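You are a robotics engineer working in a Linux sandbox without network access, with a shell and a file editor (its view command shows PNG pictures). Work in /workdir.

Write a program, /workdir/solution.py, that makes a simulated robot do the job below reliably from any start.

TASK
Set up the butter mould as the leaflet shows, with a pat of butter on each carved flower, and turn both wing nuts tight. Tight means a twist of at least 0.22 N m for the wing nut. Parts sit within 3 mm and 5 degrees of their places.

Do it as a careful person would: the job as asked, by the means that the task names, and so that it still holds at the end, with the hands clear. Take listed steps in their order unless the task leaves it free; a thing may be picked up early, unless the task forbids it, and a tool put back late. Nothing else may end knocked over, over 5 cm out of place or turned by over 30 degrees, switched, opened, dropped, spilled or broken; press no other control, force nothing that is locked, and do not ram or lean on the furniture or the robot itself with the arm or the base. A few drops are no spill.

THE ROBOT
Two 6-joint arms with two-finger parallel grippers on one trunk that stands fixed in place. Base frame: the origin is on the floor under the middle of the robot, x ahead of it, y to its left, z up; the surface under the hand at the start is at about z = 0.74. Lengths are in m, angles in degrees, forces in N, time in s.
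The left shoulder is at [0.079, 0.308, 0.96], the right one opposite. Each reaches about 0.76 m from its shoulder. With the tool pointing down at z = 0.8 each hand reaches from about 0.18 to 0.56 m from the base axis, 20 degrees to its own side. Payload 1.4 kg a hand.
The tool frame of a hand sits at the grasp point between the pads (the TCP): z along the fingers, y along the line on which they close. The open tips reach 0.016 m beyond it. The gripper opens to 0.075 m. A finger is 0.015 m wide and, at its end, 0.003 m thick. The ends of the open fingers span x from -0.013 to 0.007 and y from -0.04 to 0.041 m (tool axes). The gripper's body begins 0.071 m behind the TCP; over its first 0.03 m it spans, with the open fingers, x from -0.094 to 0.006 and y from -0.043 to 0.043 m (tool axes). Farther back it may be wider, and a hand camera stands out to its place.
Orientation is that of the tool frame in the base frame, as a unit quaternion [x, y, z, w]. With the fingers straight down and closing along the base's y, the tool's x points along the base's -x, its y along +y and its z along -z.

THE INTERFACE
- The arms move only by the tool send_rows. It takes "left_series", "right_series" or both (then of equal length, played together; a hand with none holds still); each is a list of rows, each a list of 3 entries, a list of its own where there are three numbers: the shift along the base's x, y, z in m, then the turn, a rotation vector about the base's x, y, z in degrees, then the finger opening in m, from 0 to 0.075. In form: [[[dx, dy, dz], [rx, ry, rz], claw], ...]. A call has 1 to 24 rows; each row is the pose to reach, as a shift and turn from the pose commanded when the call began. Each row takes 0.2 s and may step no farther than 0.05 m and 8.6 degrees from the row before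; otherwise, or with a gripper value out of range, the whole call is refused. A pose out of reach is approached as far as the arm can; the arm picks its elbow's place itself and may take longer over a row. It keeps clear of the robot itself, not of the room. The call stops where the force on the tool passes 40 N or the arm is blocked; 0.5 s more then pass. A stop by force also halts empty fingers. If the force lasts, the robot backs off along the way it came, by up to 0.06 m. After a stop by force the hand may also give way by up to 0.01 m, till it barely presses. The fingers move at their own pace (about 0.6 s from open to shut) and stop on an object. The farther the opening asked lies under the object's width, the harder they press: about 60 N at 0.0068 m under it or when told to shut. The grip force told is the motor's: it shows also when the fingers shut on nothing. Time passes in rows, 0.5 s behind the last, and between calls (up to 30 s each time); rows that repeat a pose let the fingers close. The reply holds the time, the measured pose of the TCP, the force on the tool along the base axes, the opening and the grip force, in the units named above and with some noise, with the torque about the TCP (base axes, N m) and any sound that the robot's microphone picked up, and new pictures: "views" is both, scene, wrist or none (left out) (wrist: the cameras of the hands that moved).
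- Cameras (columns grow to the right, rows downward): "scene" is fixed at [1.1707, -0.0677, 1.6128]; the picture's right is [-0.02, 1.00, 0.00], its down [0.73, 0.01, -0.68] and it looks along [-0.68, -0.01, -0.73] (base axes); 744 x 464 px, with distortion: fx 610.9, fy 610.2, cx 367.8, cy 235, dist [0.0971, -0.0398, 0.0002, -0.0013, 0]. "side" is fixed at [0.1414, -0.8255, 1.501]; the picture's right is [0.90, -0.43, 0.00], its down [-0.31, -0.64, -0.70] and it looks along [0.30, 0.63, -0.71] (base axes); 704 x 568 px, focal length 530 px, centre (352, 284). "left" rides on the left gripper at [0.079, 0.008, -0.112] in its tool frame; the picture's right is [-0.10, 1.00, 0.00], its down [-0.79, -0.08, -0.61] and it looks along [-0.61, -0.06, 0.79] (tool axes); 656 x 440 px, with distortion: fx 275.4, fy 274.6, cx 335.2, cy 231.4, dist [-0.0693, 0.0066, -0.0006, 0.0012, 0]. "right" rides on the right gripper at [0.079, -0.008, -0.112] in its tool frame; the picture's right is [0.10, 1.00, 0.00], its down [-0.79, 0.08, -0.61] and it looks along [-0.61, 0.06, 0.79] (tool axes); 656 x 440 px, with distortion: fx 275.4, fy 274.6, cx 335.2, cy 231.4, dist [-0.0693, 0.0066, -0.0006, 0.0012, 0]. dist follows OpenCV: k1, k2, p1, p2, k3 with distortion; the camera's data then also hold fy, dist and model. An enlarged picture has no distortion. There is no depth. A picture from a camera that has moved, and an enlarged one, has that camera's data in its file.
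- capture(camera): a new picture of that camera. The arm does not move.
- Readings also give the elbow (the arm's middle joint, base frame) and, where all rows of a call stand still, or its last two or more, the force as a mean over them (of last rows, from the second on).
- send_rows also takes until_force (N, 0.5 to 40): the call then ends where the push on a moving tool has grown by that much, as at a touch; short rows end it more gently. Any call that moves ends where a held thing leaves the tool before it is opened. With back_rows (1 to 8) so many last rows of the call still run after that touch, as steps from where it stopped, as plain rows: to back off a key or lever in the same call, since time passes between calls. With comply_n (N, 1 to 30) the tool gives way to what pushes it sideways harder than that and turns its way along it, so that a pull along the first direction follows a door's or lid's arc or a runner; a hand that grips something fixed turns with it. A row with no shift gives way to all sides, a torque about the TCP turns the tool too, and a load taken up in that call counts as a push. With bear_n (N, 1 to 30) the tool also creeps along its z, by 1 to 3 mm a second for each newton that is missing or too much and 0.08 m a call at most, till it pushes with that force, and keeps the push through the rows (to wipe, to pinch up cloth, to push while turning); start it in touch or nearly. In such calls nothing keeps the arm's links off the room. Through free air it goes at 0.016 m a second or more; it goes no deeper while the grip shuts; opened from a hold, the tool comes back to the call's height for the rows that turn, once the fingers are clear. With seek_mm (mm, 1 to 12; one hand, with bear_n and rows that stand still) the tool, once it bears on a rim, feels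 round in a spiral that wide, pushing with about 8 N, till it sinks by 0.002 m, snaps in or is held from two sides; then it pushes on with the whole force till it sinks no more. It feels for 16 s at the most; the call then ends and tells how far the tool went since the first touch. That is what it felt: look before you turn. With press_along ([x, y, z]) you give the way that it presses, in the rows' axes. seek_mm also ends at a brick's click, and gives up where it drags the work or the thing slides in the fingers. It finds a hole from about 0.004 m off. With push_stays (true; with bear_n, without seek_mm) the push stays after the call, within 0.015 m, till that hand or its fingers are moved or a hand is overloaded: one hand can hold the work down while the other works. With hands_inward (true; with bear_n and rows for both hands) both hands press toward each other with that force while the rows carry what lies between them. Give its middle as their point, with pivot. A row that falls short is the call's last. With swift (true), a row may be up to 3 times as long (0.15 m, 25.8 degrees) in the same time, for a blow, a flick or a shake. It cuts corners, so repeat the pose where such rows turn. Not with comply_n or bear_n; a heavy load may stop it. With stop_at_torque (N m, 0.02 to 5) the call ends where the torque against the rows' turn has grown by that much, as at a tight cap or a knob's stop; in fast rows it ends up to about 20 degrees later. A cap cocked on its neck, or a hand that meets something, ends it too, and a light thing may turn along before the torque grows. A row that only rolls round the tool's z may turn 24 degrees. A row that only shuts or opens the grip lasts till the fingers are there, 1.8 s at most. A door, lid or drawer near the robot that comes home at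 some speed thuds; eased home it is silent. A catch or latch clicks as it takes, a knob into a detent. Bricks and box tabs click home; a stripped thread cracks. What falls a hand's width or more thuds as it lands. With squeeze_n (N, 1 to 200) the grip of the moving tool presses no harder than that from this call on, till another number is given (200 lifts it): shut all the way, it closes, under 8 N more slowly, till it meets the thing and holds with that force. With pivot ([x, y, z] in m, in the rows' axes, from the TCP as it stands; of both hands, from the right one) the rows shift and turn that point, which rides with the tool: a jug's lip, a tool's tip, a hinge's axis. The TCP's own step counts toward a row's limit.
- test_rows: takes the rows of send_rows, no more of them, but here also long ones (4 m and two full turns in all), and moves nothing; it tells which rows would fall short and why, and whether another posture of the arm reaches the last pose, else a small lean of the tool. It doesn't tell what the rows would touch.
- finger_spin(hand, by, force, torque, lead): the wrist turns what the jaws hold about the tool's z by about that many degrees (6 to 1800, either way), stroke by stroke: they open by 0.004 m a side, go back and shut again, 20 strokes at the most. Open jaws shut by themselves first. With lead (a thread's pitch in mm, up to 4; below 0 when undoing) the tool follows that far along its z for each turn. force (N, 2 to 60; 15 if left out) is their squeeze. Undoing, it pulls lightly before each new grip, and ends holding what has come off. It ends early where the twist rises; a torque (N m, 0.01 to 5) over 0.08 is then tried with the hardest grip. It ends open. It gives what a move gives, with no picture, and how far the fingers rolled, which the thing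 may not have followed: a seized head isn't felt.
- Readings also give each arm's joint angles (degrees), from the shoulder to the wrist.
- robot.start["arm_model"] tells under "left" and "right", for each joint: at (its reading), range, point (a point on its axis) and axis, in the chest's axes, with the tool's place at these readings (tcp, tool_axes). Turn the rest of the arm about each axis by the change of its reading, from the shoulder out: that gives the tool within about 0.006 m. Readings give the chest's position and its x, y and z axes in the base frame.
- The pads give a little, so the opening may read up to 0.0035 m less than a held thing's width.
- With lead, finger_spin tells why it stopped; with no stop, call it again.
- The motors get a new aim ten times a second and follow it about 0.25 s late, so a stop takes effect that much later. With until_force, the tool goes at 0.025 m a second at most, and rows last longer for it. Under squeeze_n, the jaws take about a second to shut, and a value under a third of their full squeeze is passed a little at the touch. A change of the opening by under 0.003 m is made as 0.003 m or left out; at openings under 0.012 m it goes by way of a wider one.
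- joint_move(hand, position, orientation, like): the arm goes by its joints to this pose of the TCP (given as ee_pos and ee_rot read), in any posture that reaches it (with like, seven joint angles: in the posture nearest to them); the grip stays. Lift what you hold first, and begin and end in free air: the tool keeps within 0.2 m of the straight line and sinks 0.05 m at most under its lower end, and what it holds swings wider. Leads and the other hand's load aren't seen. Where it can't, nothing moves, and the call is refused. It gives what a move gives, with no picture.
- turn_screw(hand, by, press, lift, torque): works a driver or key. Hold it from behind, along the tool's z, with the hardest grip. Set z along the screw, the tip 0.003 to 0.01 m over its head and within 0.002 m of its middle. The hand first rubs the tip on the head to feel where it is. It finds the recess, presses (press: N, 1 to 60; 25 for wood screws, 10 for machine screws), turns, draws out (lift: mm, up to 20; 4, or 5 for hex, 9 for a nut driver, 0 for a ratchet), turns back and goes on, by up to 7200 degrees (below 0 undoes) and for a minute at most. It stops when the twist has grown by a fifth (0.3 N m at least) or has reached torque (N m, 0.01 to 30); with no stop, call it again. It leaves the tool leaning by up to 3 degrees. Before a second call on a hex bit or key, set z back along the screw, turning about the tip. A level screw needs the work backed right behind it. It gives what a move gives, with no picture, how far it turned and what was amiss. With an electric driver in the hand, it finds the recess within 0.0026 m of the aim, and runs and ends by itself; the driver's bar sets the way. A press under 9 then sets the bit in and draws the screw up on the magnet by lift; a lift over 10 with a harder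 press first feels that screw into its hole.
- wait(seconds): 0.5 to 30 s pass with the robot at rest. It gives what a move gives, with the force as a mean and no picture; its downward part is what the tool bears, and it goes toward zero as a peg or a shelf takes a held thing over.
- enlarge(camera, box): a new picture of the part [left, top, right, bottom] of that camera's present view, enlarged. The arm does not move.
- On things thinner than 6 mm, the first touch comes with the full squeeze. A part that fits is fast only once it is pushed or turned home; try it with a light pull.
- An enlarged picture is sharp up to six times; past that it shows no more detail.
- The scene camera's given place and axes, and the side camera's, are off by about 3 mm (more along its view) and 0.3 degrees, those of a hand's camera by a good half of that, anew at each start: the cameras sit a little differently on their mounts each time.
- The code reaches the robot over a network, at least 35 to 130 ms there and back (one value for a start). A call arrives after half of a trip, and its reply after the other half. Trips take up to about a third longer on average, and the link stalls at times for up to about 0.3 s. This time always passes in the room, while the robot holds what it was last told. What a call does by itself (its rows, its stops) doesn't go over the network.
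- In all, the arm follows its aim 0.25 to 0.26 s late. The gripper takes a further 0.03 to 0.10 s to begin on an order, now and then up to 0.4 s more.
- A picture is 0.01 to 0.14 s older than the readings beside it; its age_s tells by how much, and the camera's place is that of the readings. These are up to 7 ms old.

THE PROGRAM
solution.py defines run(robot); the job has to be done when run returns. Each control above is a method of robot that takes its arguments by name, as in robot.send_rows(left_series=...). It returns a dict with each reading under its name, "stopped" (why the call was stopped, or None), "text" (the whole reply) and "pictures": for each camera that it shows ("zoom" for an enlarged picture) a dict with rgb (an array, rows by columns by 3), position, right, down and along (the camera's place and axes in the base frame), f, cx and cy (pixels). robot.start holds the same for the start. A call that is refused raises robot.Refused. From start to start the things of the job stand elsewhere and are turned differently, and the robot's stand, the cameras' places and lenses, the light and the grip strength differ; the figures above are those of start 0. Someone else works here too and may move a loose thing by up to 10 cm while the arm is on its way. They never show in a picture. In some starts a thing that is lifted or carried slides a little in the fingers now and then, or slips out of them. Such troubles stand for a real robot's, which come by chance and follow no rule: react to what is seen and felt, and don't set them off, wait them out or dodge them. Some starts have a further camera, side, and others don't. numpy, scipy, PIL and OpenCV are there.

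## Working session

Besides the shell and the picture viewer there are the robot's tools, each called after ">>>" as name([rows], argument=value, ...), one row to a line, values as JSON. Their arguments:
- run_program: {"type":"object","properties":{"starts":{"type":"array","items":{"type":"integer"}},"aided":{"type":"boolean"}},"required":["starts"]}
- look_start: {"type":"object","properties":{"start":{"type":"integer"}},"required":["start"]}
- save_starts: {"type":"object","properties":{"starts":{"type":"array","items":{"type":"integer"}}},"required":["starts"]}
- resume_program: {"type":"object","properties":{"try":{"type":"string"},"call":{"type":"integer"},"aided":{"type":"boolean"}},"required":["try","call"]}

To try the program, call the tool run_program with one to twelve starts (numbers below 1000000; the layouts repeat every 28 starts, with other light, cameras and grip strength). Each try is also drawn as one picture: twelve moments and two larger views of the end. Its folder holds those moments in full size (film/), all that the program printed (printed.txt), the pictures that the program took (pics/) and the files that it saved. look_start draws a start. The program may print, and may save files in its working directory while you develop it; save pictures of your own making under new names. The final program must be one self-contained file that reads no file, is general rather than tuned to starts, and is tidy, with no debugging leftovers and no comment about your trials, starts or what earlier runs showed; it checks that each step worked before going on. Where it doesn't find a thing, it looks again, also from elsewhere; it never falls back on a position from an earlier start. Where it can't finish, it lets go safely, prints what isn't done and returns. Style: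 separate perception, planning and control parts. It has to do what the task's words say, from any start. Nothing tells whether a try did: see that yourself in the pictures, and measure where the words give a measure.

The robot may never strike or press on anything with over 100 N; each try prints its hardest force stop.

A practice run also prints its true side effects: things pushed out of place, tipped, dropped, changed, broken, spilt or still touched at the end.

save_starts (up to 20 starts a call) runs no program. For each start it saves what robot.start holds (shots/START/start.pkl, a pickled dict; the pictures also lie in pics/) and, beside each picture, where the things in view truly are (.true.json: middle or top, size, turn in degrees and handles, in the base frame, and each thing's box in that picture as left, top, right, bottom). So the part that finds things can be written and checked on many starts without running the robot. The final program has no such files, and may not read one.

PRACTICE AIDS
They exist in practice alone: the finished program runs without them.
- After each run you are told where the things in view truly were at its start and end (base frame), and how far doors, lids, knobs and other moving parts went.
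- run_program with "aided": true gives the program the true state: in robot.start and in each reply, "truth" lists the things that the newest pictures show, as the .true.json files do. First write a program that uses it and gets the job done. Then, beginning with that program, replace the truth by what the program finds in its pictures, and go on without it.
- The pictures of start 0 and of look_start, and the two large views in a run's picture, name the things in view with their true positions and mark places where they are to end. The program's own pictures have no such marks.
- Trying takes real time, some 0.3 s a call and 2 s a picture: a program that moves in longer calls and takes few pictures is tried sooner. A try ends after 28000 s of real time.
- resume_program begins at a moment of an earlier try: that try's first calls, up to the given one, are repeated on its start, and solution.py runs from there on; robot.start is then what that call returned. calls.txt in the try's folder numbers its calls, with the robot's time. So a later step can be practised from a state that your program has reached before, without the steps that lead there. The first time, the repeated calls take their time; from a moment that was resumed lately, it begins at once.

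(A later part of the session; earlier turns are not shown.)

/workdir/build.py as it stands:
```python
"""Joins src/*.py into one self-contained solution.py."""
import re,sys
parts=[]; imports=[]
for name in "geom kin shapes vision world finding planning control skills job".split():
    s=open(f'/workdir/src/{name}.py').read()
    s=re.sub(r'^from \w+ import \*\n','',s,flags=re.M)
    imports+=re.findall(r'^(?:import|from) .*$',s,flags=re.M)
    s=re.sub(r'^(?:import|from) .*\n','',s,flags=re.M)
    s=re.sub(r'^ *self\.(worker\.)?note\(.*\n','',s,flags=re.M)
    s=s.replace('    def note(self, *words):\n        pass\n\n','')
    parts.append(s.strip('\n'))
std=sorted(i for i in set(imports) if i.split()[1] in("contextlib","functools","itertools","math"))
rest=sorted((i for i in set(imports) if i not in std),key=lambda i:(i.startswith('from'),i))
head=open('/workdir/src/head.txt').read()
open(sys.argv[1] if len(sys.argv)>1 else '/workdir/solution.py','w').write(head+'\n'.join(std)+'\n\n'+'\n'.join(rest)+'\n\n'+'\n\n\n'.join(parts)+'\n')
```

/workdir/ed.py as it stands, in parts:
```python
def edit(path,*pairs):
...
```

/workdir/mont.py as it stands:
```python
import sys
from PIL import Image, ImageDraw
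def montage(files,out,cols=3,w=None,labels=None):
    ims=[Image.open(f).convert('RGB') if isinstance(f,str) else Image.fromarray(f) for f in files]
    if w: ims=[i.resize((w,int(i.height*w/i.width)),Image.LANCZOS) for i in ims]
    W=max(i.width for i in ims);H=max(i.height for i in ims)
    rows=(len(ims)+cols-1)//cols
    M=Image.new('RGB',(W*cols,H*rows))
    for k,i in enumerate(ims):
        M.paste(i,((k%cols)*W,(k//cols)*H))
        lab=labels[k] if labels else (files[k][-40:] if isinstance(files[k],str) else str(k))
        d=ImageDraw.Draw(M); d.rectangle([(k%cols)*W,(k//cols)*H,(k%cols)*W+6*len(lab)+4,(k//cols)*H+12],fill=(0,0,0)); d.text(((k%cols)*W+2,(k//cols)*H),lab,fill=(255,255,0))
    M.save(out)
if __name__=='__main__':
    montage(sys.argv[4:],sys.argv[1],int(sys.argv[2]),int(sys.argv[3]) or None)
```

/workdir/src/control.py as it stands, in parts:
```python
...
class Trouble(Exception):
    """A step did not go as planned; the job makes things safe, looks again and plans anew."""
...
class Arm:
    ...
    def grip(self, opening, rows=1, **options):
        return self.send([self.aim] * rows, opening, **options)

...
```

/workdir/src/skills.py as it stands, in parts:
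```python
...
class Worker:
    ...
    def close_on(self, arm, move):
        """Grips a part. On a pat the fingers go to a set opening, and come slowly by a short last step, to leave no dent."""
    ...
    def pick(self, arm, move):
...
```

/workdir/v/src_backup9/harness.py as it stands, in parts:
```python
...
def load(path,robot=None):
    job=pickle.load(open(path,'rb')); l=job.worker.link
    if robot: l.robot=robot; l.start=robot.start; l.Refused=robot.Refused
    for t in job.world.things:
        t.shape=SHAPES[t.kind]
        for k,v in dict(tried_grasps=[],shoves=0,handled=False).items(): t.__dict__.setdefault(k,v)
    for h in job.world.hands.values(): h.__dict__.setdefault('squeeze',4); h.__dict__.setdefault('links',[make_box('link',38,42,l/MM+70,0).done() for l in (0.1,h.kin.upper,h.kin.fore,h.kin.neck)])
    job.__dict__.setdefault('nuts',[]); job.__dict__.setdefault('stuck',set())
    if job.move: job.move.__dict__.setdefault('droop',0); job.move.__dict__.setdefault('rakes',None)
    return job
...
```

View /tmp/m.png

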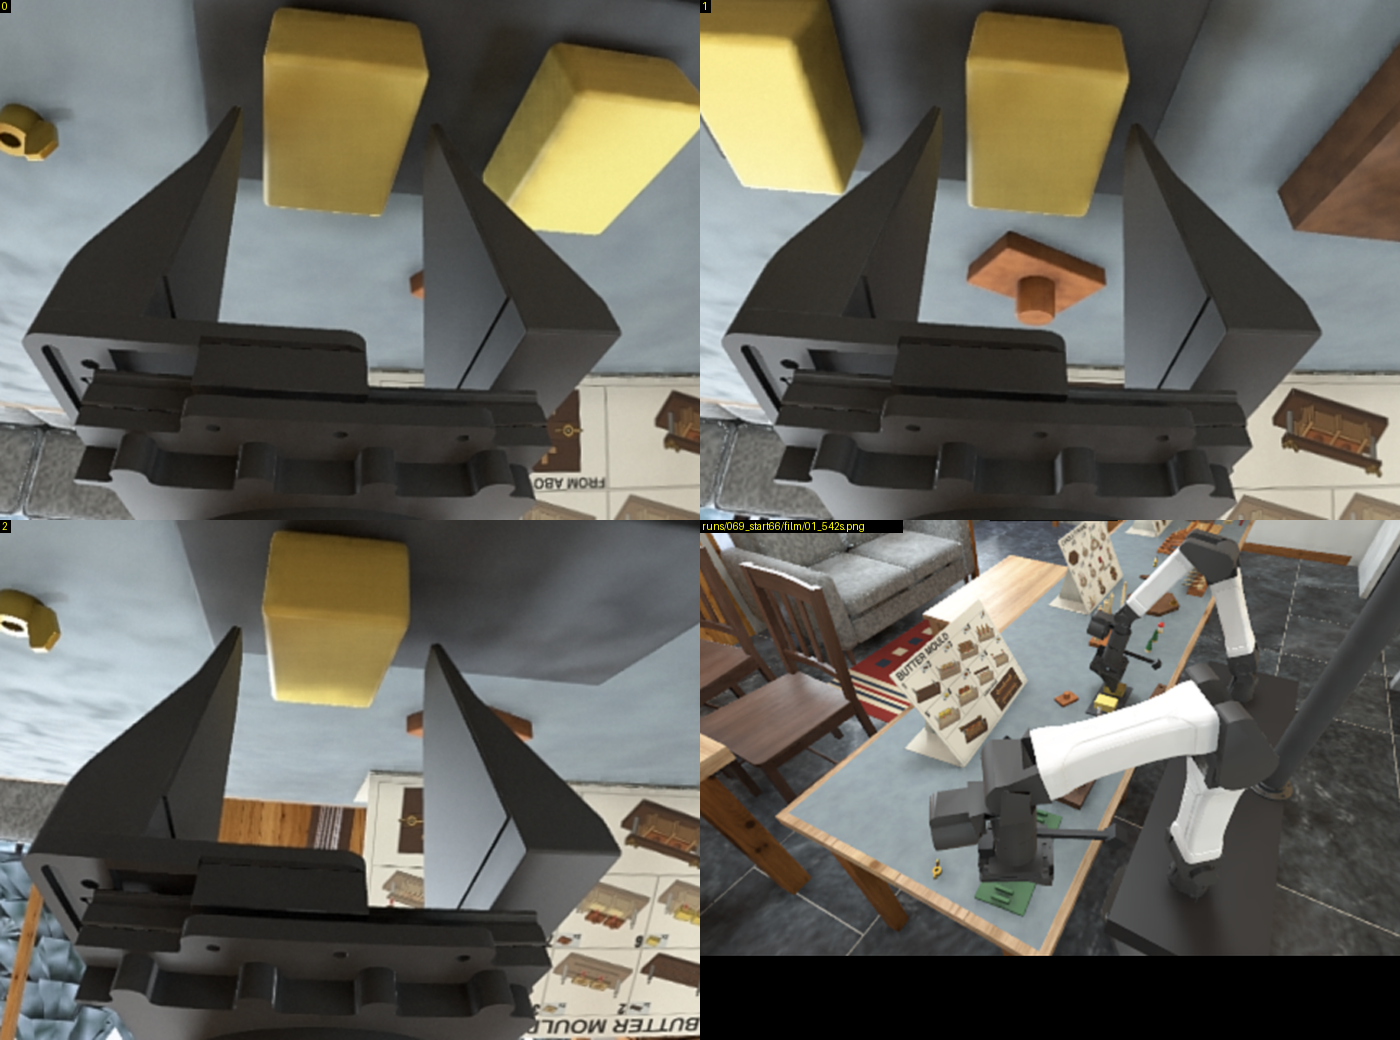

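```bash
cd /workdir && cat > solution.py <<'E'
import numpy as np, math
def run(robot):
    rng=np.random.default_rng(1)
    z=[0,0,0]; S={'w':robot.start['right_width']*1000,'ask':61}
    def g(ws,d=z,a=z,**k):
        r=robot.send_rows(right_series=[[list(d),list(a),w/1000] for w in ws],**k)
        S['w']=r['right_width']*1000; S['f']=r['right_grasp_force']
        return '%.1f/%.1f%s'%(r['right_width']*1000,r['right_grasp_force'],' STOP' if r['stopped'] else '')
    from scipy.spatial.transform import Rotation as R
    y=R.from_quat(robot.start['right_ee_rot']).as_matrix()[:,1]
    off=0;yaw=0
    for i in range(40):
        o=rng.uniform(-2.5,2.5)/1000; a=rng.uniform(-4,4)
        g([61]*2)
        g([61]*3,y*(o-off),[0,0,a-yaw]); off=o;yaw=a
        w=S['w']-math.ceil(S['w']-46.5)
        g([w+3]*2,squeeze_n=200)
        out=[g([w]*2)]
        for k in range(6):
            if S['f']>2: break
            w=S['w']; g([w+5]*2); g([w+2]*2); out.append(g([w-1]*2))
        print(i,'%.1f %.1f'%(o*1000,a),*out)
        if S['f']<2: break
E
```

```text
(no output)
```

>>> resume_program(try="066_start66", call=210)

```text
start 66: the program ran to its end; ended at 540 s after 22 calls; force stops 0; side effects: bm butter1 broken; bm butter1 is still touched; picture: runs/070_start66/film.png
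truly, at the start (base frame, m): mould base middle [0.482, 0.051, 0.8], turned -86.0 degrees; long side middle [0.374, 0.446, 0.776], turned 7.0 degrees; long side middle [0.38, 0.396, 0.776], turned 7.0 degrees; cross board middle [0.386, 0.347, 0.773], turned 7.0 degrees; cross board middle [0.392, 0.297, 0.773], turned 7.0 degrees; cross board middle [0.398, 0.247, 0.773], turned 7.0 degrees; carved plate middle [0.533, 0.374, 0.746], turned -21.0 degrees; butter pat middle [0.401, -0.21, 0.762], turned 2.0 degrees; pressing block middle [0.514, 0.254, 0.756], turned 58.0 degrees; carved plate middle [0.711, -0.362, 0.746], turned -66.0 degrees; butter pat middle [0.404, -0.296, 0.762], turned 2.0 degrees; pressing block middle [0.528, -0.192, 0.756], turned -116.0 degrees; press bar middle [0.281, -0.263, 0.747], turned -93.0 degrees; wing nut middle [0.311, 0.105, 0.749], turned 132.0 degrees; wing nut middle [0.335, 0.007, 0.749], turned -174.0 degrees; butter slate middle [0.402, -0.253, 0.744], turned -88.0 degrees
truly, at the end (base frame, m): mould base middle [0.379, 0.043, 0.8], turned -90.0 degrees; long side middle [0.408, 0.043, 0.786], turned -90.0 degrees; long side middle [0.35, 0.044, 0.786], turned -90.0 degrees; cross board middle [0.379, 0.043, 0.789], turned 0.0 degrees; cross board middle [0.379, -0.034, 0.789], turned 0.0 degrees; cross board middle [0.38, 0.122, 0.789], turned 0.0 degrees; carved plate middle [0.379, 0.004, 0.77], turned -90.0 degrees; butter pat middle [0.401, -0.21, 0.762], turned 2.0 degrees; pressing block middle [0.514, 0.254, 0.756], turned 58.0 degrees; carved plate middle [0.379, 0.082, 0.77], turned 90.0 degrees; butter pat middle [0.404, -0.296, 0.762], turned 5.0 degrees; pressing block middle [0.528, -0.192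, 0.756], turned -116.0 degrees; press bar middle [0.281, -0.263, 0.747], turned -93.0 degrees; wing nut middle [0.527, 0.464, 0.751], turned -60.0 degrees; wing nut middle [0.442, -0.42, 0.751], turned 104.0 degrees; butter slate middle [0.402, -0.253, 0.744], turned -88.0 degrees
0 0.1 3.6 46.0/0.1 45.1/0.5 44.4/0.1 43.5/0.1 42.3/0.2 41.4/0.4 40.7/1.2
```

```bash
cd /workdir && head -12 runs/070_start66/printed.txt
```

```text
0 0.1 3.6 46.0/0.1 45.1/0.5 44.4/0.1 43.5/0.1 42.3/0.2 41.4/0.4 40.7/1.2
```

```bash
cd /workdir && cat > solution.py <<'E'
import numpy as np, math
def run(robot):
    z=[0,0,0]; S={'w':robot.start['right_width']*1000,'yaw':0}
    def g(ws,d=z,a=z,**k):
        r=robot.send_rows(right_series=[[list(d),list(a),w/1000] for w in ws],**k)
        S['w']=r['right_width']*1000; S['f']=r['right_grasp_force']; S['s']=bool(r['stopped'])
        return '%.1f/%.1f%s'%(r['right_width']*1000,r['right_grasp_force'],'S' if r['stopped'] else '')
    def series(name,yaws):
        out=[]
        for a in yaws:
            g([S['w']+8]*2)
            if a!=S['yaw']: g([S['w']]*3,z,[0,0,a-S['yaw']]); S['yaw']=a
            w=S['w']-math.ceil(S['w']-S['c']); o=[]
            for k in range(8):
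                g([w+3]*2,squeeze_n=200); o.append(g([w]*2))
                if S['f']>2: break
                w=S['w']-1; g([w+6]*2)
            if len(o)>2: S['c']=S['w']+.5
            out.append(','.join(o) if len(o)<3 else '['+','.join(o)+']')
            if S['f']<2 or S['w']<34: break
        print(name,*out)
    def both():
        S['c']=42.9
        series('aligned',[0]*25); series('1.5',[1.5,-1.5]*8); series('3',[3,-3]*8); g([61]*2); g([61]*3,z,[0,0,-S['yaw']]); S['yaw']=0
    both()
    g([61]*3,[0,0,.045]); g([61]*3,[-.002,.043,0]); g([61]*3,[-.002,.044,0]); g([61]*3,[0,0,-.025]); g([61]*3,[0,0,-.019])
    both()
E
```

```text
(no output)
```

>>> resume_program(try="066_start66", call=210)

```text
start 66: the program ran to its end; ended at 679 s after 150 calls; force stops 0; side effects: bm butter0 broken; bm butter1 broken; picture: runs/071_start66/film.png
truly, at the start (base frame, m): mould base middle [0.482, 0.051, 0.8], turned -86.0 degrees; long side middle [0.374, 0.446, 0.776], turned 7.0 degrees; long side middle [0.38, 0.396, 0.776], turned 7.0 degrees; cross board middle [0.386, 0.347, 0.773], turned 7.0 degrees; cross board middle [0.392, 0.297, 0.773], turned 7.0 degrees; cross board middle [0.398, 0.247, 0.773], turned 7.0 degrees; carved plate middle [0.533, 0.374, 0.746], turned -21.0 degrees; butter pat middle [0.401, -0.21, 0.762], turned 2.0 degrees; pressing block middle [0.514, 0.254, 0.756], turned 58.0 degrees; carved plate middle [0.711, -0.362, 0.746], turned -66.0 degrees; butter pat middle [0.404, -0.296, 0.762], turned 2.0 degrees; pressing block middle [0.528, -0.192, 0.756], turned -116.0 degrees; press bar middle [0.281, -0.263, 0.747], turned -93.0 degrees; wing nut middle [0.311, 0.105, 0.749], turned 132.0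 degrees; wing nut middle [0.335, 0.007, 0.749], turned -174.0 degrees; butter slate middle [0.402, -0.253, 0.744], turned -88.0 degrees
truly, at the end (base frame, m): mould base middle [0.379, 0.043, 0.8], turned -90.0 degrees; long side middle [0.408, 0.043, 0.786], turned -90.0 degrees; long side middle [0.35, 0.044, 0.786], turned -90.0 degrees; cross board middle [0.379, 0.043, 0.789], turned 0.0 degrees; cross board middle [0.379, -0.034, 0.789], turned 0.0 degrees; cross board middle [0.38, 0.122, 0.789], turned 0.0 degrees; carved plate middle [0.379, 0.004, 0.77], turned -90.0 degrees; butter pat middle [0.402, -0.213, 0.762], turned 6.0 degrees; pressing block middle [0.514, 0.254, 0.756], turned 58.0 degrees; carved plate middle [0.379, 0.082, 0.77], turned 90.0 degrees; butter pat middle [0.403, -0.296, 0.762], turned 6.0 degrees; pressing block middle [0.528, -0.192, 0.756], turned -116.0 degrees; press bar middle [0.281, -0.263, 0.747], turned -93.0 degrees; wing nut middle [0.527, 0.464, 0.751], turned -60.0 degrees; wing nut middle [0.442, -0.42, 0.751], turned 104.0 degrees; butter slate middle [0.402, -0.253, 0.744], turned -88.0 degrees
aligned 41.9/5.4S 43.0/1.0,41.6/5.5S [42.8/0.0,41.9/0.0,40.7/0.0,39.8/0.3,38.6/0.0,37.7/0.0,36.8/0.0,35.9/1.5]
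1.5 [40.9/0.1,39.8/0.1,38.9/0.2,38.0/0.0,37.0/0.2,36.3/0.1,35.2/0.0,34.3/0.1]
3 [39.3/0.0,38.4/0.1,37.3/0.0,36.3/0.1,35.2/0.0,34.5/0.6,33.6/0.7,32.0/8.7S]
aligned 41.9/5.6S 41.9/4.7 [42.3/0.1,41.4/0.1,40.5/0.3,39.8/1.1,39.1/2.9] 38.4/5.0 38.2/5.3 [39.6/0.0,38.6/0.1,37.5/0.9,36.8/0.0,35.9/0.0,35.0/0.4,32.9/6.5]
1.5 32.9/8.4S
3 33.1/11.4S
```

```bash
cd /workdir; grep -n "PAD\b" src/kin.py src/shapes.py src/geom.py | head -3; sed -n 105,160p src/planning.py
```

```text
    by_tips = [(inv(rest) @ pinch(*apply(rest, UP * WING_TIP)[:2], 0, heading * DEG, lean * DEG), 46 * MM, 0.4 * (lean == -30), i)
               for i, rest in ((1, LYING), (2, NODDING)) for heading in (-90, 90) for lean in (-30, -20, -10, 0, 15, 30, 40, 48)]
    by_ends = [(inv(LYING) @ pinch(0, -11 * MM, 0, heading * DEG, lean * DEG), 20 * MM, 1.5 + abs(lean - 5) / 60, 1)
               for heading in (0, 180) for lean in (-25, -12, 0, 20, 35, 47)]
    return dict(seating=by_boss(0), fetching=by_tips + by_boss(-20, 20, 40), rough=by_ends)


def board_grasps(kind, low, along_top, across, notched):
    """By its faces when it stands. When it lies flat: across it, or between two notches to stand it up.
    Places on the flat board are (x, z) in its frame, in mm."""
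    def lying(width, places, headings, leans):
        return [(inv(RESTS[kind][1]) @ pinch(x * MM, -z * MM, 1.5 * MM, heading * DEG, lean * DEG), width, abs(lean - 8) / 40, 0)
                for x, z in places for heading in headings for lean in leans]

    height, (width, places, heading, leans) = SHAPES[kind].size[2], notched
    return dict(seating=flat_grasps(low, [(0, 10, along_top)]), notched=lying(width * MM, places, [heading], leans),
                fetching=lying(height, [(x, height / 2 / MM) for x in across], (0, 180), range(-30, 51, 16)))


def plate_grasps():
    """The last ones serve to turn over a plate that lies face down."""
    face_down = shift(0, 0, 12 * MM) @ pose(UPSIDE_DOWN)
    by_end = flat_grasps(1.5, [(0, 46, [(-22, 1.2)])], (-30, -10, 10, 30, 42, 52))
    return dict(seating=flat_grasps(1.5, [(0, 46, [(0, 0), (-12, 0.3), (-20, 1.2)]), (90, 66, [(0, 0.8), (-11, 1.4)])],
                                    (*range(-30, 41, 10), 47)),
                rough=flat_grasps(2, [(0, 46, [(-24, 1.2)]), (90, 66, [(-15, 1.6)])], (15, 22, 28, 34, 41, 48, 55))
                + flat_grasps(2, [(0, 46, [(-19, 1.6)])], (15, 25, 33, 41, 48, 55), (-20, 20)),
                fetching=[(face_down @ tool, *rest) for tool, *rest in by_end])


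def stance(thing):
    """The pose of a part that its grasps refer to."""
    if thing.kind != "wing nut":
        return thing.pose
    return pose(between(at_rest(thing.kind, thing.pose), thing.pose, 0.15)[:3, :3], thing.pose[:3, 3])


BAR_MIDDLE = [(0, 28, [(0, 0), (25, 0.3), (-25, 0.5)])]
GRASPS = {kind: Grasps(kind, **groups) for kind, groups in {
    "carved plate": plate_grasps(),
    "butter pat": dict(seating=flat_grasps(17, [(0, 44, [(0, 0)]), (90, 64, [(0, 1.2)])]),
                       fetching=flat_grasps(12, [(0, 44, [(-15, 1)]), (90, 64, [(-8, 2)])], (35, 45, 55))),
    "pressing block": dict(seating=knob_grasps(13, range(-30, 51, 10)) + knob_grasps(16, [58])),
    "long side": board_grasps("long side", 35, [(-19, 0.1), (21, 0), (-36, 0.6), (38, 0.4)], (-20, 20),
                              (67.1, [(-39, 47), (39, 47)], 90, (44, 52))),
    "cross board": board_grasps("cross board", 33, [(-2, 0), (-7, 0.3)], (0,), (47, [(0, 11)], -90, (53,))),
    "press bar": dict(seating=flat_grasps(2, BAR_MIDDLE, range(-30, 31, 10)),
                      fetching=flat_grasps(2, BAR_MIDDLE, (40, 50))
                      + flat_grasps(2, [(0, 28, [(RAKE_HOLD[0] / MM, 3)])], (20, 30, 40, 47, 53))),
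    "wing nut": nut_grasps()}.items()}


class Relief:
    """How high everything stands on each cell, grown sideways by 2, 6 and 16 mm."""
```

```bash
cd /workdir && cat > solution.py <<'E'
import numpy as np, math, cv2
def run(robot):
    z=[0,0,0]; S={'w':robot.start['right_width']*1000}
    def px(r):
        im=r['pictures']['right']['rgb'].astype(float); y=np.clip(((im[...,0]+im[...,1])/2-im[...,2]-10)/30,0,1)[150:175,275:410]
        return y.sum(1).mean()
    def g(ws,d=z,a=z,look=True,**k):
        r=robot.send_rows(right_series=[[list(d),list(a),w/1000] for w in ws],**k,**({'views':'wrist'} if look else {}))
        S['w']=r['right_width']*1000; S['f']=r['right_grasp_force']
        if not look: return ''
        S.setdefault('p',px(r))
        return '%.1f/%.1f%s(%.1f)'%(r['right_width']*1000,r['right_grasp_force'],'S' if r['stopped'] else '',px(r)/S['p']*44)
    print(g([61]*2,squeeze_n=200))
    for i in range(2): print('fast45',g([45]*2),g([61]*2))
    for w in (44,44,44,43,43,43,43,42,42,42,42):
        print(w,g([w+3]*2),g([w]*2),g([w+8]*2))
    g([61]*3,look=False)
    for d in ([0,0,.045],[-.002,.043,0],[-.002,.044,0],[0,0,-.025],[0,0,-.019]): g([61]*3,d,look=False)
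    del S['p']; print(g([61]*2))
    for q in (1,1,1,2,2,2,3,3,3):
        print('sq',q,g([0],squeeze_n=q),g([0]*2),g([52]*2))
E
```

```text
(no output)
```

>>> resume_program(try="066_start66", call=210)

```text
start 66: the program ran to its end; ended at 601 s after 72 calls; force stops 0; side effects: bm butter1 broken; picture: runs/072_start66/film.png
truly, at the start (base frame, m): mould base middle [0.482, 0.051, 0.8], turned -86.0 degrees; long side middle [0.374, 0.446, 0.776], turned 7.0 degrees; long side middle [0.38, 0.396, 0.776], turned 7.0 degrees; cross board middle [0.386, 0.347, 0.773], turned 7.0 degrees; cross board middle [0.392, 0.297, 0.773], turned 7.0 degrees; cross board middle [0.398, 0.247, 0.773], turned 7.0 degrees; carved plate middle [0.533, 0.374, 0.746], turned -21.0 degrees; butter pat middle [0.401, -0.21, 0.762], turned 2.0 degrees; pressing block middle [0.514, 0.254, 0.756], turned 58.0 degrees; carved plate middle [0.711, -0.362, 0.746], turned -66.0 degrees; butter pat middle [0.404, -0.296, 0.762], turned 2.0 degrees; pressing block middle [0.528, -0.192, 0.756], turned -116.0 degrees; press bar middle [0.281, -0.263, 0.747], turned -93.0 degrees; wing nut middle [0.311, 0.105, 0.749], turned 132.0 degrees; wing nut middle [0.335, 0.007, 0.749], turned -174.0 degrees; butter slate middle [0.402, -0.253, 0.744], turned -88.0 degrees
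truly, at the end (base frame, m): mould base middle [0.379, 0.043, 0.8], turned -90.0 degrees; long side middle [0.408, 0.043, 0.786], turned -90.0 degrees; long side middle [0.35, 0.044, 0.786], turned -90.0 degrees; cross board middle [0.379, 0.043, 0.789], turned 0.0 degrees; cross board middle [0.379, -0.034, 0.789], turned 0.0 degrees; cross board middle [0.38, 0.122, 0.789], turned 0.0 degrees; carved plate middle [0.379, 0.004, 0.77], turned -90.0 degrees; butter pat middle [0.401, -0.21, 0.762], turned 3.0 degrees; pressing block middle [0.514, 0.254, 0.756], turned 58.0 degrees; carved plate middle [0.379, 0.082, 0.77], turned 90.0 degrees; butter pat middle [0.404, -0.295, 0.762], turned 3.0 degrees; pressing block middle [0.528, -0.192, 0.756], turned -116.0 degrees; press bar middle [0.281, -0.263, 0.747], turned -93.0 degrees; wing nut middle [0.527, 0.464, 0.751], turned -60.0 degrees; wing nut middle [0.442, -0.42, 0.751], turned 104.0 degrees; butter slate middle [0.402, -0.253, 0.744], turned -88.0 degrees
61.0/0.1(44.0)
fast45 44.9/0.0(44.2) 61.0/0.1(44.0)
fast45 44.9/0.0(43.9) 61.0/0.0(43.9)
44 46.9/0.2(43.8) 43.9/0.8(43.6) 52.0/0.0(44.0)
44 46.9/0.1(44.0) 44.2/0.8(43.8) 52.2/0.1(43.8)
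44 47.1/0.1(43.9) 44.2/0.0(43.7) 52.2/0.1(43.8)
43 46.2/0.1(43.9) 42.1/5.1(42.0) 51.1/0.0(43.8)
43 46.0/0.0(43.9) 42.8/0.1(39.8) 50.6/0.0(40.1)
43 45.8/0.0(40.2) 42.8/0.2(40.2) 50.6/0.1(40.1)
43 45.8/0.0(40.1) 42.8/0.1(40.1) 50.6/0.0(40.1)
42 44.6/0.0(40.1) 41.6/0.0(40.2) 49.7/0.0(40.1)
42 44.6/0.1(40.1) 41.6/0.0(40.1) 49.7/0.0(40.1)
42 44.6/0.1(40.1) 41.6/0.0(40.2) 49.7/0.1(40.1)
42 44.6/0.1(40.1) 41.6/0.0(40.2) 49.7/0.0(40.2)
60.7/0.1(44.0)
sq 1 42.6/3.6(42.9) 42.3/3.6(42.8) 52.4/0.1(43.8)
sq 1 43.7/1.7(43.4) 43.7/1.3(43.4) 51.7/0.0(44.0)
sq 1 42.3/3.8(42.6) 42.3/4.0(42.7) 52.4/0.0(44.3)
sq 2 43.0/2.8(42.9) 43.0/2.4(42.9) 52.0/0.1(44.3)
sq 2 42.6/3.3(42.7) 42.6/2.9(42.6) 51.5/0.1(44.2)
sq 2 42.3/3.8(42.5) 42.3/3.8(42.5) 52.2/0.1(44.2)
sq 3 42.8/2.7(42.9) 42.8/2.5(42.9) 51.7/0.1(44.2)
sq 3 40.7/3.9(41.5) 40.7/6.2(41.2) 51.7/0.0(43.1)
sq 3 41.2/4.9(41.4) 41.2/5.0(41.3) 52.2/0.0(43.1)
```

```bash
cd /workdir && cat > solution.py <<'E'
import numpy as np, math, cv2
from scipy.spatial.transform import Rotation as R
def run(robot):
    z=[0,0,0]; S={'w':robot.start['right_width']*1000,'o':0,'a':0}; rng=np.random.default_rng(2)
    y=R.from_quat(robot.start['right_ee_rot']).as_matrix()[:,1]
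    def px(r):
        im=r['pictures']['right']['rgb'].astype(float); y=np.clip(((im[...,0]+im[...,1])/2-im[...,2]-10)/30,0,1)[150:175,275:410]
        return y.sum(1).mean()
    def g(ws,d=z,a=z,look=False,**k):
        r=robot.send_rows(right_series=[[list(d),list(a),w/1000] for w in ws],**k,**({'views':'wrist'} if look else {}))
        S['w']=r['right_width']*1000; S['f']=r['right_grasp_force']
        if look: S.setdefault('p',px(r)); return '(%.1f)'%(px(r)/S['p']*44)
        return '%.1f/%.1f%s'%(r['right_width']*1000,r['right_grasp_force'],'S' if r['stopped'] else '')
    def series(q):
        out=[g([61]*2,look=True)]
        for i in range(48):
            o,a=(rng.uniform(-1.5,1.5)/1000,rng.uniform(-2,2)) if i%12<11 else (0,0)
            g([56+rng.integers(6)]*2,y*(o-S['o']),[0,0,a-S['a']]); S['o'],S['a']=o,a
            out.append(g([0]*2,squeeze_n=q)); g([52])
            if i%12==11: out.append(g([61]*2,look=True)+'\n')
        print('q',q,*out)
    series(1)
    for d in ([0,0,.045],[-.002,.043,0],[-.002,.044,0],[0,0,-.025],[0,0,-.019]): g([61]*3,d)
    del S['p']; series(2)
E
```

```text
(no output)
```

>>> resume_program(try="066_start66", call=210)

```text
start 66: the program ran to its end; ended at 922 s after 303 calls; force stops 0; side effects: none; picture: runs/073_start66/film.png
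truly, at the start (base frame, m): mould base middle [0.482, 0.051, 0.8], turned -86.0 degrees; long side middle [0.374, 0.446, 0.776], turned 7.0 degrees; long side middle [0.38, 0.396, 0.776], turned 7.0 degrees; cross board middle [0.386, 0.347, 0.773], turned 7.0 degrees; cross board middle [0.392, 0.297, 0.773], turned 7.0 degrees; cross board middle [0.398, 0.247, 0.773], turned 7.0 degrees; carved plate middle [0.533, 0.374, 0.746], turned -21.0 degrees; butter pat middle [0.401, -0.21, 0.762], turned 2.0 degrees; pressing block middle [0.514, 0.254, 0.756], turned 58.0 degrees; carved plate middle [0.711, -0.362, 0.746], turned -66.0 degrees; butter pat middle [0.404, -0.296, 0.762], turned 2.0 degrees; pressing block middle [0.528, -0.192, 0.756], turned -116.0 degrees; press bar middle [0.281, -0.263, 0.747], turned -93.0 degrees; wing nut middle [0.311, 0.105, 0.749], turned 132.0 degrees; wing nut middle [0.335, 0.007, 0.749], turned -174.0 degrees; butter slate middle [0.402, -0.253, 0.744], turned -88.0 degrees
truly, at the end (base frame, m): mould base middle [0.379, 0.043, 0.8], turned -90.0 degrees; long side middle [0.408, 0.043, 0.786], turned -90.0 degrees; long side middle [0.35, 0.044, 0.786], turned -90.0 degrees; cross board middle [0.379, 0.043, 0.789], turned 0.0 degrees; cross board middle [0.379, -0.034, 0.789], turned 0.0 degrees; cross board middle [0.38, 0.122, 0.789], turned 0.0 degrees; carved plate middle [0.379, 0.004, 0.77], turned -90.0 degrees; butter pat middle [0.404, -0.209, 0.762], turned 4.0 degrees; pressing block middle [0.514, 0.254, 0.756], turned 58.0 degrees; carved plate middle [0.379, 0.082, 0.77], turned 90.0 degrees; butter pat middle [0.403, -0.295, 0.762], turned 3.0 degrees; pressing block middle [0.528, -0.192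, 0.756], turned -116.0 degrees; press bar middle [0.281, -0.263, 0.747], turned -93.0 degrees; wing nut middle [0.527, 0.464, 0.751], turned -60.0 degrees; wing nut middle [0.442, -0.42, 0.751], turned 104.0 degrees; butter slate middle [0.403, -0.253, 0.744], turned -88.0 degrees
q 1 (44.0) 42.6/3.2 42.3/3.3 43.5/1.4 43.7/1.3 41.4/7.4 41.4/4.2 42.6/2.0 42.1/2.7 42.3/1.4 41.2/4.0 41.9/2.6 42.1/1.7 (42.4)
 42.6/1.1 41.9/2.2 42.1/1.5 42.6/1.1 42.8/1.7 43.0/0.6 40.9/4.9 42.8/1.5 43.0/0.5 41.4/2.4 41.9/2.2 40.7/4.4 (42.4)
 42.1/1.0 42.3/1.2 41.9/1.9 41.4/3.0 41.2/4.0 42.3/1.7 41.9/1.4 40.7/4.9 41.4/3.1 42.8/0.8 41.4/4.0 40.0/8.8 (42.2)
 42.3/1.4 41.2/4.2 40.7/7.4 42.1/2.0 42.1/0.9 40.9/3.2 42.1/0.3 41.4/1.9 41.9/2.0 40.7/3.9 40.0/6.7 40.0/3.9 (41.4)

q 2 (44.0) 42.8/3.5 42.6/4.1 43.9/1.5 43.2/1.3 41.2/8.1 41.4/3.9 42.8/1.6 40.9/5.3 42.6/2.3 42.1/2.4 41.6/2.8 41.4/4.4 (42.9)
 42.1/3.2 42.6/2.1 41.4/3.8 42.8/1.0 40.3/18.1 40.7/4.8 40.7/4.8 41.4/3.3 40.7/5.4 41.4/2.9 41.2/3.7 41.6/2.3 (42.1)
 42.1/1.4 40.0/8.6 41.4/1.9 40.9/2.1 39.6/6.0 41.2/3.2 40.9/3.8 39.6/7.4 40.3/2.9 40.0/4.1 41.4/1.5 40.3/3.6 (40.9)
 40.7/2.0 40.9/1.9 40.5/2.6 40.3/3.2 40.7/2.5 40.3/3.1 40.0/3.9 40.3/4.7 39.1/8.0 41.4/1.8 40.0/3.7 40.0/4.5 (40.0)
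```

```bash
cd /workdir && grep -n "POKING" src/*.py | head -3 && python - <<'E'
from ed import edit
edit('control',
('''LIGHT_GRIP = (2.2, 9.5)  # Such a grip may be reported as lost while it still holds.
''',''),
('''        self.opening = self.opening if opening is None else float(np.clip(opening, 0, OPEN))
        alarms = 0
''','''        if self.gentle and self.opening > 0:
            options.setdefault("squeeze_n", 200)
        self.gentle = options["squeeze_n"] < 8 if "squeeze_n" in options else self.gentle
        self.opening = self.opening if opening is None else float(np.clip(opening, 0, OPEN))
        alarms = 0
'''),
('''            if "left the tool" in stop and LIGHT_GRIP[0] < self.hand.squeeze < LIGHT_GRIP[1] and alarms < 4:
''','''            if "left the tool" in stop and self.gentle and self.hand.squeeze > 1.5 and alarms < 4:  # It still holds.
'''),
('self.adrift = False\n\n    def rows','self.adrift = self.gentle = False\n\n    def rows'))
edit('skills',
(('    def close_on(self','    def pick(self'),'''    def close_on(self, arm, move):
        """Grips a part. The fingers pass the squeeze asked at the touch, so a pat gets the least, and again till it holds."""
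        if move.thing.kind != "butter pat":
            arm.grip(0, squeeze_n=200 if move.thing.kind != "wing nut" else 10 if move.width > 0.03 else 25)
            return
        for squeeze in (1, 1, 1, 1.5, 1.5, 2, 2):
            arm.grip(0, 2, squeeze_n=squeeze)
            if arm.hand.squeeze < 1.8 or arm.hand.width > move.width:
                arm.grip(0, 2)
            if arm.hand.squeeze > 1.8:
                return
            arm.grip(move.width + 9 * MM)
        raise Trouble("the fingers do not take hold of the butter pat")

'''),
('> (12 if move.rough else 4.2 if thing.kind == "butter pat" else 3.5) * MM','> (12 if move.rough else 5 if thing.kind == "butter pat" else 3.5) * MM'))
E
sed -i "s/    job.__dict__.setdefault('nuts',\[\]);/    for a in job.worker.arms.values(): a.__dict__.setdefault('gentle',False)\n    job.__dict__.setdefault('nuts',[]);/" src/harness.py; python build.py && python lint.py solution.py
```

```text
src/planning.py:5:OPEN, POKING, STUD = 0.075, 0.013, 0.118
src/planning.py:356:        openings, best = np.full(len(turns), POKING), (np.inf, None)
src/skills.py:339:        self.travel(arm, raised(tool, 0.06), POKING)
unused local front in make_leaflet
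unused local low in make_leaflet
unused local angle in edge_maps
unused local pool in edge_maps
unused local disc in edge_maps
unused local k in genexpr
unused local masses in weight_torques
unused local given in find_roughly
unused local pts in stencils
unused local kin in spot
unused local count in floor
unused local spares_part in __init__
unused local face_down in plate_grasps
unused local rests in spots
unused local tools in reach
unused local gap in lying_on
unused local upright in carry_base
unused local hand in carry_base
unused local way in carry_base
unused local part in genexpr
unused local aimed in aims
unused local first in go_together
unused local ahead in swing
unused local length in swing
unused local attempt in start_nut
unused local stroke in screw_down
unused local attempt in move_base
unused local tool in move_base
unused local way in move_base
unused local astray in route
unused local seats in build
unused globals {'run', 'Grasps', 'tones'}
never read ['force']
never set ['capture', 'enlarge', 'equations', 'send_rows', 'start', 'vertices', 'x']
long lines [309, 317, 1029, 1338, 2381, 2475]
```

>>> run_program(starts=[56,60,61,67])

```text
start 56: the program ran to its end; ended at 1310 s after 518 calls; force stops 0; side effects: none; picture: runs/074_start56/film.png
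truly, at the start (base frame, m): mould base middle [0.47, -0.093, 0.8], turned -92.0 degrees; long side middle [0.372, 0.305, 0.776], turned 24.0 degrees; long side middle [0.393, 0.259, 0.776], turned 24.0 degrees; cross board middle [0.413, 0.213, 0.773], turned 24.0 degrees; cross board middle [0.434, 0.168, 0.773], turned 24.0 degrees; cross board middle [0.454, 0.122, 0.773], turned 24.0 degrees; carved plate middle [0.692, 0.129, 0.746], turned -144.0 degrees; butter pat middle [0.379, -0.377, 0.762], turned 6.0 degrees; pressing block middle [0.338, 0.031, 0.756], turned 16.0 degrees; carved plate middle [0.592, -0.404, 0.746], turned 141.0 degrees; butter pat middle [0.388, -0.462, 0.762], turned 6.0 degrees; pressing block middle [0.347, -0.088, 0.756], turned -159.0 degrees; press bar middle [0.286, -0.421, 0.747], turned -93.0 degrees; wing nut middle [0.582, 0.013, 0.749], turned -137.0 degrees; wing nut middle [0.629, -0.217, 0.749], turned 76.0 degrees; butter slate middle [0.383, -0.419, 0.744], turned -84.0 degrees
truly, at the end (base frame, m): mould base middle [0.361, -0.094, 0.8], turned -91.0 degrees; long side middle [0.39, -0.095, 0.786], turned -91.0 degrees; long side middle [0.332, -0.093, 0.786], turned -91.0 degrees; cross board middle [0.36, -0.094, 0.789], turned -1.0 degrees; cross board middle [0.361, -0.016, 0.789], turned -1.0 degrees; cross board middle [0.359, -0.172, 0.789], turned -1.0 degrees; carved plate middle [0.361, -0.055, 0.77], turned 89.0 degrees; butter pat middle [0.358, -0.135, 0.79], turned 89.0 degrees; pressing block middle [0.362, -0.056, 0.82], turned 89.0 degrees; carved plate middle [0.36, -0.133, 0.77], turned -91.0 degrees; butter pat middle [0.36, -0.057, 0.79], turned 89.0 degrees; pressing block middle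 [0.359, -0.133, 0.82], turned -91.0 degrees; press bar middle [0.361, -0.094, 0.844], turned 89.0 degrees; wing nut middle [0.363, 0.024, 0.862], turned 176.0 degrees; wing nut middle [0.359, -0.212, 0.862], turned -90.0 degrees; butter slate middle [0.383, -0.419, 0.744], turned -84.0 degrees
The mould is set up and both wing nuts are tight.

start 60: the program ran to its end; ended at 1294 s after 507 calls; force stops 0; side effects: none; picture: runs/074_start60/film.png
truly, at the start (base frame, m): mould base middle [0.371, 0.197, 0.8], turned -176.0 degrees; long side middle [0.285, 0.645, 0.776], turned 0.0 degrees; long side middle [0.285, 0.595, 0.776], turned 0.0 degrees; cross board middle [0.285, 0.545, 0.773], turned 0.0 degrees; cross board middle [0.285, 0.495, 0.773], turned 0.0 degrees; cross board middle [0.285, 0.445, 0.773], turned 0.0 degrees; carved plate middle [0.446, 0.403, 0.746], turned -159.0 degrees; butter pat middle [0.302, -0.029, 0.762], turned 1.0 degrees; pressing block middle [0.427, 0.504, 0.756], turned -49.0 degrees; carved plate middle [0.628, -0.12, 0.746], turned 30.0 degrees; butter pat middle [0.304, -0.115, 0.762], turned 1.0 degrees; pressing block middle [0.48, 0.039, 0.756], turned 157.0 degrees; press bar middle [0.363, -0.244, 0.747], turned -23.0 degrees; wing nut middle [0.214, 0.365, 0.749], turned 174.0 degrees; wing nut middle [0.183, 0.486, 0.749], turned 72.0 degrees; butter slate middle [0.303, -0.072, 0.744], turned -89.0 degrees
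truly, at the end (base frame, m): mould base middle [0.431, 0.029, 0.8], turned -83.0 degrees; long side middle [0.46, 0.033, 0.786], turned -83.0 degrees; long side middle [0.402, 0.026, 0.786], turned -83.0 degrees; cross board middle [0.431, 0.03, 0.789], turned 7.0 degrees; cross board middle [0.441, -0.047, 0.789], turned 7.0 degrees; cross board middle [0.422, 0.107, 0.789], turned 7.0 degrees; carved plate middle [0.436, -0.01, 0.77], turned 97.0 degrees; butter pat middle [0.425, 0.069, 0.79], turned -84.0 degrees; pressing block middle [0.436, -0.009, 0.82], turned -83.0 degrees; carved plate middle [0.427, 0.068, 0.77], turned 97.0 degrees; butter pat middle [0.437, -0.009, 0.79], turned -84.0 degrees; pressing block middle [0.427, 0.067, 0.82], turned -83.0 degrees; press bar middle [0.43, 0.029, 0.844], turned 97.0 degrees; wing nut middle [0.445, -0.088, 0.862], turned 103.0 degrees; wing nut middle [0.417, 0.147, 0.862], turned 57.0 degrees; little fir middle [0.28, -0.465, 0.767], turned -90.0 degrees
Trouble: the wing nut is not where it should be
Trouble: the part has left the fingers
The mould is set up and both wing nuts are tight.

start 61: the program ran to its end; ended at 648 s after 278 calls; force stops 0; side effects: bm bar on the floor; picture: runs/074_start61/film.png
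truly, at the start (base frame, m): mould base middle [0.484, 0.091, 0.8], turned 94.0 degrees; long side middle [0.318, 0.461, 0.776], turned 2.0 degrees; long side middle [0.319, 0.411, 0.776], turned 2.0 degrees; cross board middle [0.321, 0.361, 0.773], turned 2.0 degrees; cross board middle [0.322, 0.311, 0.773], turned 2.0 degrees; cross board middle [0.323, 0.261, 0.773], turned 2.0 degrees; carved plate middle [0.561, 0.337, 0.746], turned -38.0 degrees; butter pat middle [0.367, -0.197, 0.762], turned -15.0 degrees; pressing block middle [0.439, 0.351, 0.756], turned -147.0 degrees; carved plate middle [0.383, -0.386, 0.746], turned -179.0 degrees; butter pat middle [0.344, -0.28, 0.762], turned -15.0 degrees; pressing block middle [0.529, -0.284, 0.756], turned -74.0 degrees; press bar middle [0.237, -0.256, 0.747], turned -83.0 degrees; wing nut middle [0.466, -0.122, 0.749], turned -59.0 degrees; wing nut middle [0.229, 0.045, 0.749], turned -133.0 degrees; board stand middle [0.321, 0.361, 0.75], turned -88.0 degrees
truly, at the end (base frame, m): mould base middle [0.356, 0.044, 0.8], turned 91.0 degrees; long side middle [0.385, 0.045, 0.786], turned -88.0 degrees; long side middle [0.327, 0.043, 0.786], turned -88.0 degrees; cross board middle [0.355, 0.044, 0.789], turned 2.0 degrees; cross board middle [0.357, -0.034, 0.789], turned 2.0 degrees; cross board middle [0.353, 0.122, 0.789], turned 2.0 degrees; carved plate middle [0.355, 0.083, 0.77], turned -89.0 degrees; butter pat middle [0.354, 0.082, 0.79], turned 93.0 degrees; pressing block middle [0.357, 0.005, 0.82], turned -88.0 degrees; carved plate middle [0.357, 0.006, 0.77], turned -89.0 degrees; butter pat middle [0.356, 0.003, 0.79], turned 92.0 degrees; pressing block middle [0.354, 0.084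, 0.82], turned 91.0 degrees; press bar middle [-0.171, -0.279, 0.014], turned -29.0 degrees; wing nut middle [0.306, -0.44, 0.751], turned 140.0 degrees; wing nut middle [0.483, 0.437, 0.751], turned 166.0 degrees; board stand middle [0.321, 0.361, 0.75], turned -88.0 degrees
Trouble: the part has left the fingers
Giving up: a press bar cannot be found
Not done: press bar, wing nut, wing nut

start 67: the program ran to its end; ended at 1285 s after 525 calls; force stops 0; side effects: none; picture: runs/074_start67/film.png
truly, at the start (base frame, m): mould base middle [0.597, -0.018, 0.8], turned -87.0 degrees; long side middle [0.411, 0.427, 0.776], turned 3.0 degrees; long side middle [0.413, 0.377, 0.776], turned 3.0 degrees; cross board middle [0.415, 0.327, 0.773], turned 3.0 degrees; cross board middle [0.418, 0.277, 0.773], turned 3.0 degrees; cross board middle [0.42, 0.227, 0.773], turned 3.0 degrees; carved plate middle [0.764, 0.214, 0.746], turned 12.0 degrees; butter pat middle [0.497, -0.246, 0.762], turned -1.0 degrees; pressing block middle [0.594, 0.239, 0.756], turned -105.0 degrees; carved plate middle [0.426, -0.463, 0.746], turned 98.0 degrees; butter pat middle [0.495, -0.332, 0.762], turned -1.0 degrees; pressing block middle [0.628, -0.463, 0.756], turned -46.0 degrees; press bar middle [0.32, -0.24, 0.747], turned -90.0 degrees; wing nut middle [0.413, 0.097, 0.749], turned 52.0 degrees; wing nut middle [0.466, 0.035, 0.749], turned 3.0 degrees; board stand middle [0.415, 0.327, 0.75], turned -87.0 degrees
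truly, at the end (base frame, m): mould base middle [0.437, 0.01, 0.8], turned -89.0 degrees; long side middle [0.466, 0.011, 0.786], turned -89.0 degrees; long side middle [0.408, 0.01, 0.786], turned -89.0 degrees; cross board middle [0.437, 0.011, 0.789], turned 1.0 degrees; cross board middle [0.439, -0.067, 0.789], turned 1.0 degrees; cross board middle [0.435, 0.089, 0.789], turned 1.0 degrees; carved plate middle [0.436, 0.049, 0.77], turned -88.0 degrees; butter pat middle [0.434, 0.051, 0.79], turned 91.0 degrees; pressing block middle [0.438, -0.029, 0.82], turned -89.0 degrees; carved plate middle [0.438, -0.028, 0.77], turned -89.0 degrees; pressing block middle [0.437, 0.05, 0.82], turned 92.0 degrees; press bar middle [0.437, 0.01, 0.844], turned -89.0 degrees; wing nut middle [0.435, 0.128, 0.862], turned -20.0 degrees; wing nut middle [0.44, -0.108, 0.862], turned 110.0 degrees; board stand middle [0.415, 0.326, 0.75], turned -87.0 degrees; little fir middle [0.43, -0.64, 0.767], turned -90.0 degrees
Trouble: the grip on the wing nut failed
The mould is set up and both wing nuts are tight.
```

```bash
cd /workdir && ls runs/074_start61/pics | grep png | tail -32 | tr '\n' ' '; sed -n 255,280p runs/074_start61/calls.txt | tr '\n' ';'; ls runs/074_start61/film
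```

```text
276_right.png 278_right.png 281_left.png 282_left.png 283_left.png 289_left.png 290_left.png 293_zoom.png 294_zoom.png 297_right.png 298_right.png 299_right.png 301_right.png 302_right.png 304_left.png 305_left.png 306_left.png 307_left.png 308_left.png 309_left.png 311_left.png 312_left.png 313_left.png 314_right.png 315_right.png 316_right.png 317_right.png 318_right.png 319_right.png 320_right.png 322_right.png 323_right.png 255 567.4 s send_rows;256 572.0 s send_rows;257 577.4 s send_rows;258 581.4 s send_rows;259 582.4 s send_rows;260 586.7 s send_rows;261 588.6 s send_rows;262 592.0 s send_rows;263 597.7 s send_rows;264 600.9 s send_rows;265 604.0 s send_rows;266 607.8 s send_rows;267 611.0 s send_rows;268 614.4 s send_rows;269 617.1 s send_rows;270 619.8 s send_rows;271 623.0 s send_rows;272 628.6 s send_rows;273 631.9 s send_rows;274 634.9 s send_rows;275 638.6 s send_rows;276 641.5 s send_rows;277 645.0 s send_rows;278 648.0 s send_rows;00_0s.png
01_19s.png
02_65s.png
03_89s.png
04_118s.png
05_152s.png
06_207s.png
07_262s.png
08_330s.png
09_415s.png
10_543s.png
11_648s.png
```

View /workdir/runs/074_start61/film.png

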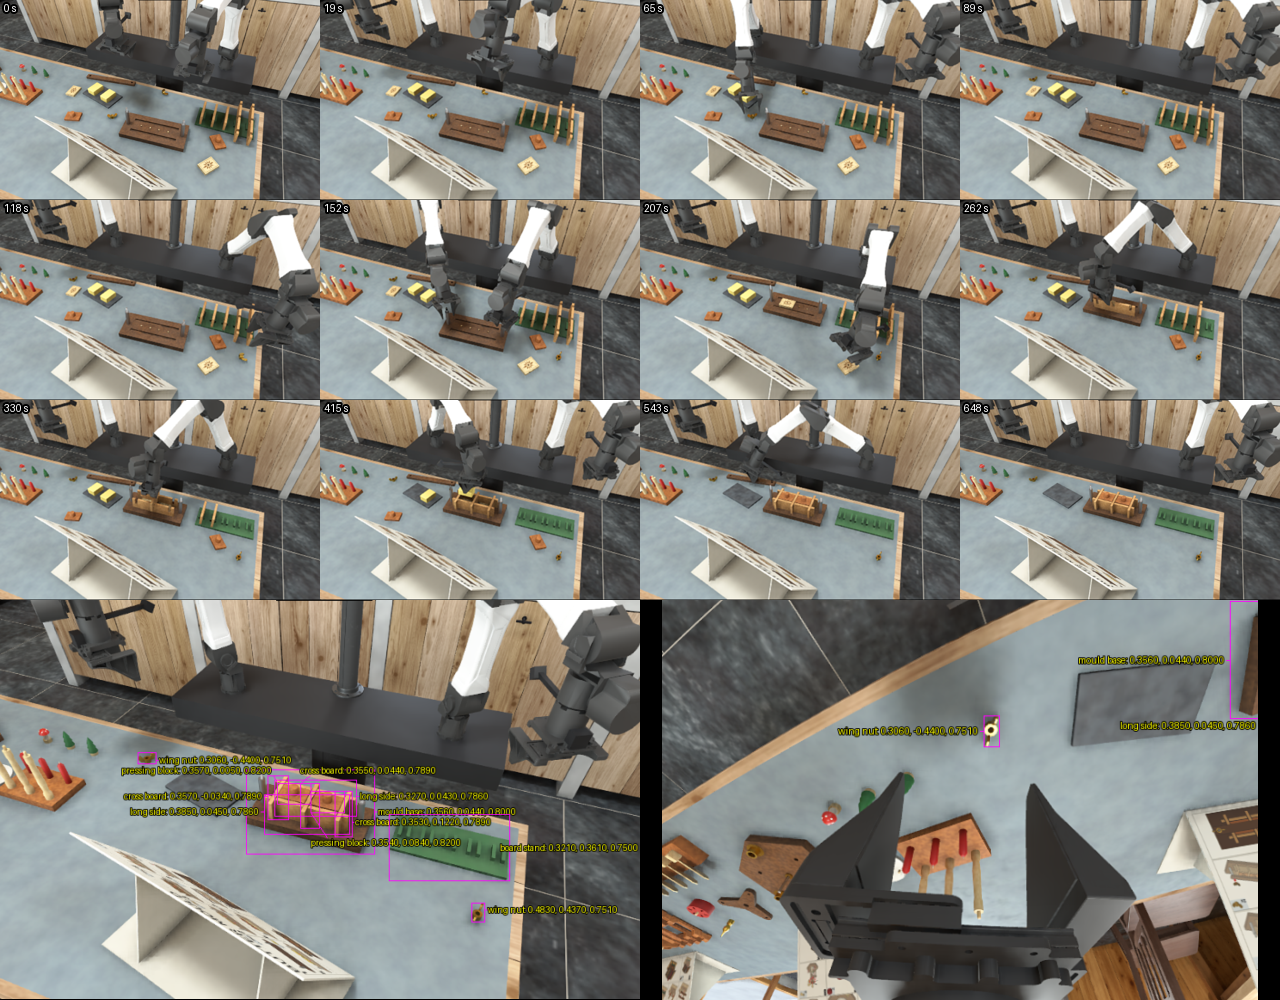

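```bash
cd /workdir && ls runs/074_start61/pics | grep png | sed -n '/^2[5-9]/p' | tr '\n' ' '; sed -n 236,256p runs/074_start61/calls.txt | tr '\n' ';'; P=runs/074_start61/pics; python mont.py /tmp/m.png 3 520 $P/28[1-3]_left.png $P/289_left.png $P/290_left.png $P/297_right.png $P/298_right.png $P/299_right.png $P/301_right.png
```

```text
252_left.png 253_left.png 254_left.png 255_zoom.png 256_left.png 257_left.png 258_left.png 261_left.png 263_right.png 264_right.png 265_right.png 268_right.png 270_right.png 271_right.png 273_zoom.png 274_right.png 275_right.png 276_right.png 278_right.png 281_left.png 282_left.png 283_left.png 289_left.png 290_left.png 293_zoom.png 294_zoom.png 297_right.png 298_right.png 299_right.png 236 524.0 s send_rows;237 526.0 s send_rows;238 530.7 s send_rows;239 536.2 s send_rows;240 537.4 s send_rows;241 538.9 s send_rows;242 540.3 s send_rows;243 541.5 s send_rows;244 542.5 s send_rows;245 543.4 s send_rows;246 544.4 s send_rows;247 545.9 s send_rows;248 548.2 s send_rows;249 549.1 s send_rows;250 553.7 s send_rows;251 553.8 s enlarge;252 556.5 s enlarge;253 564.5 s send_rows;254 565.2 s send_rows;255 567.4 s send_rows;256 572.0 s send_rows;
```

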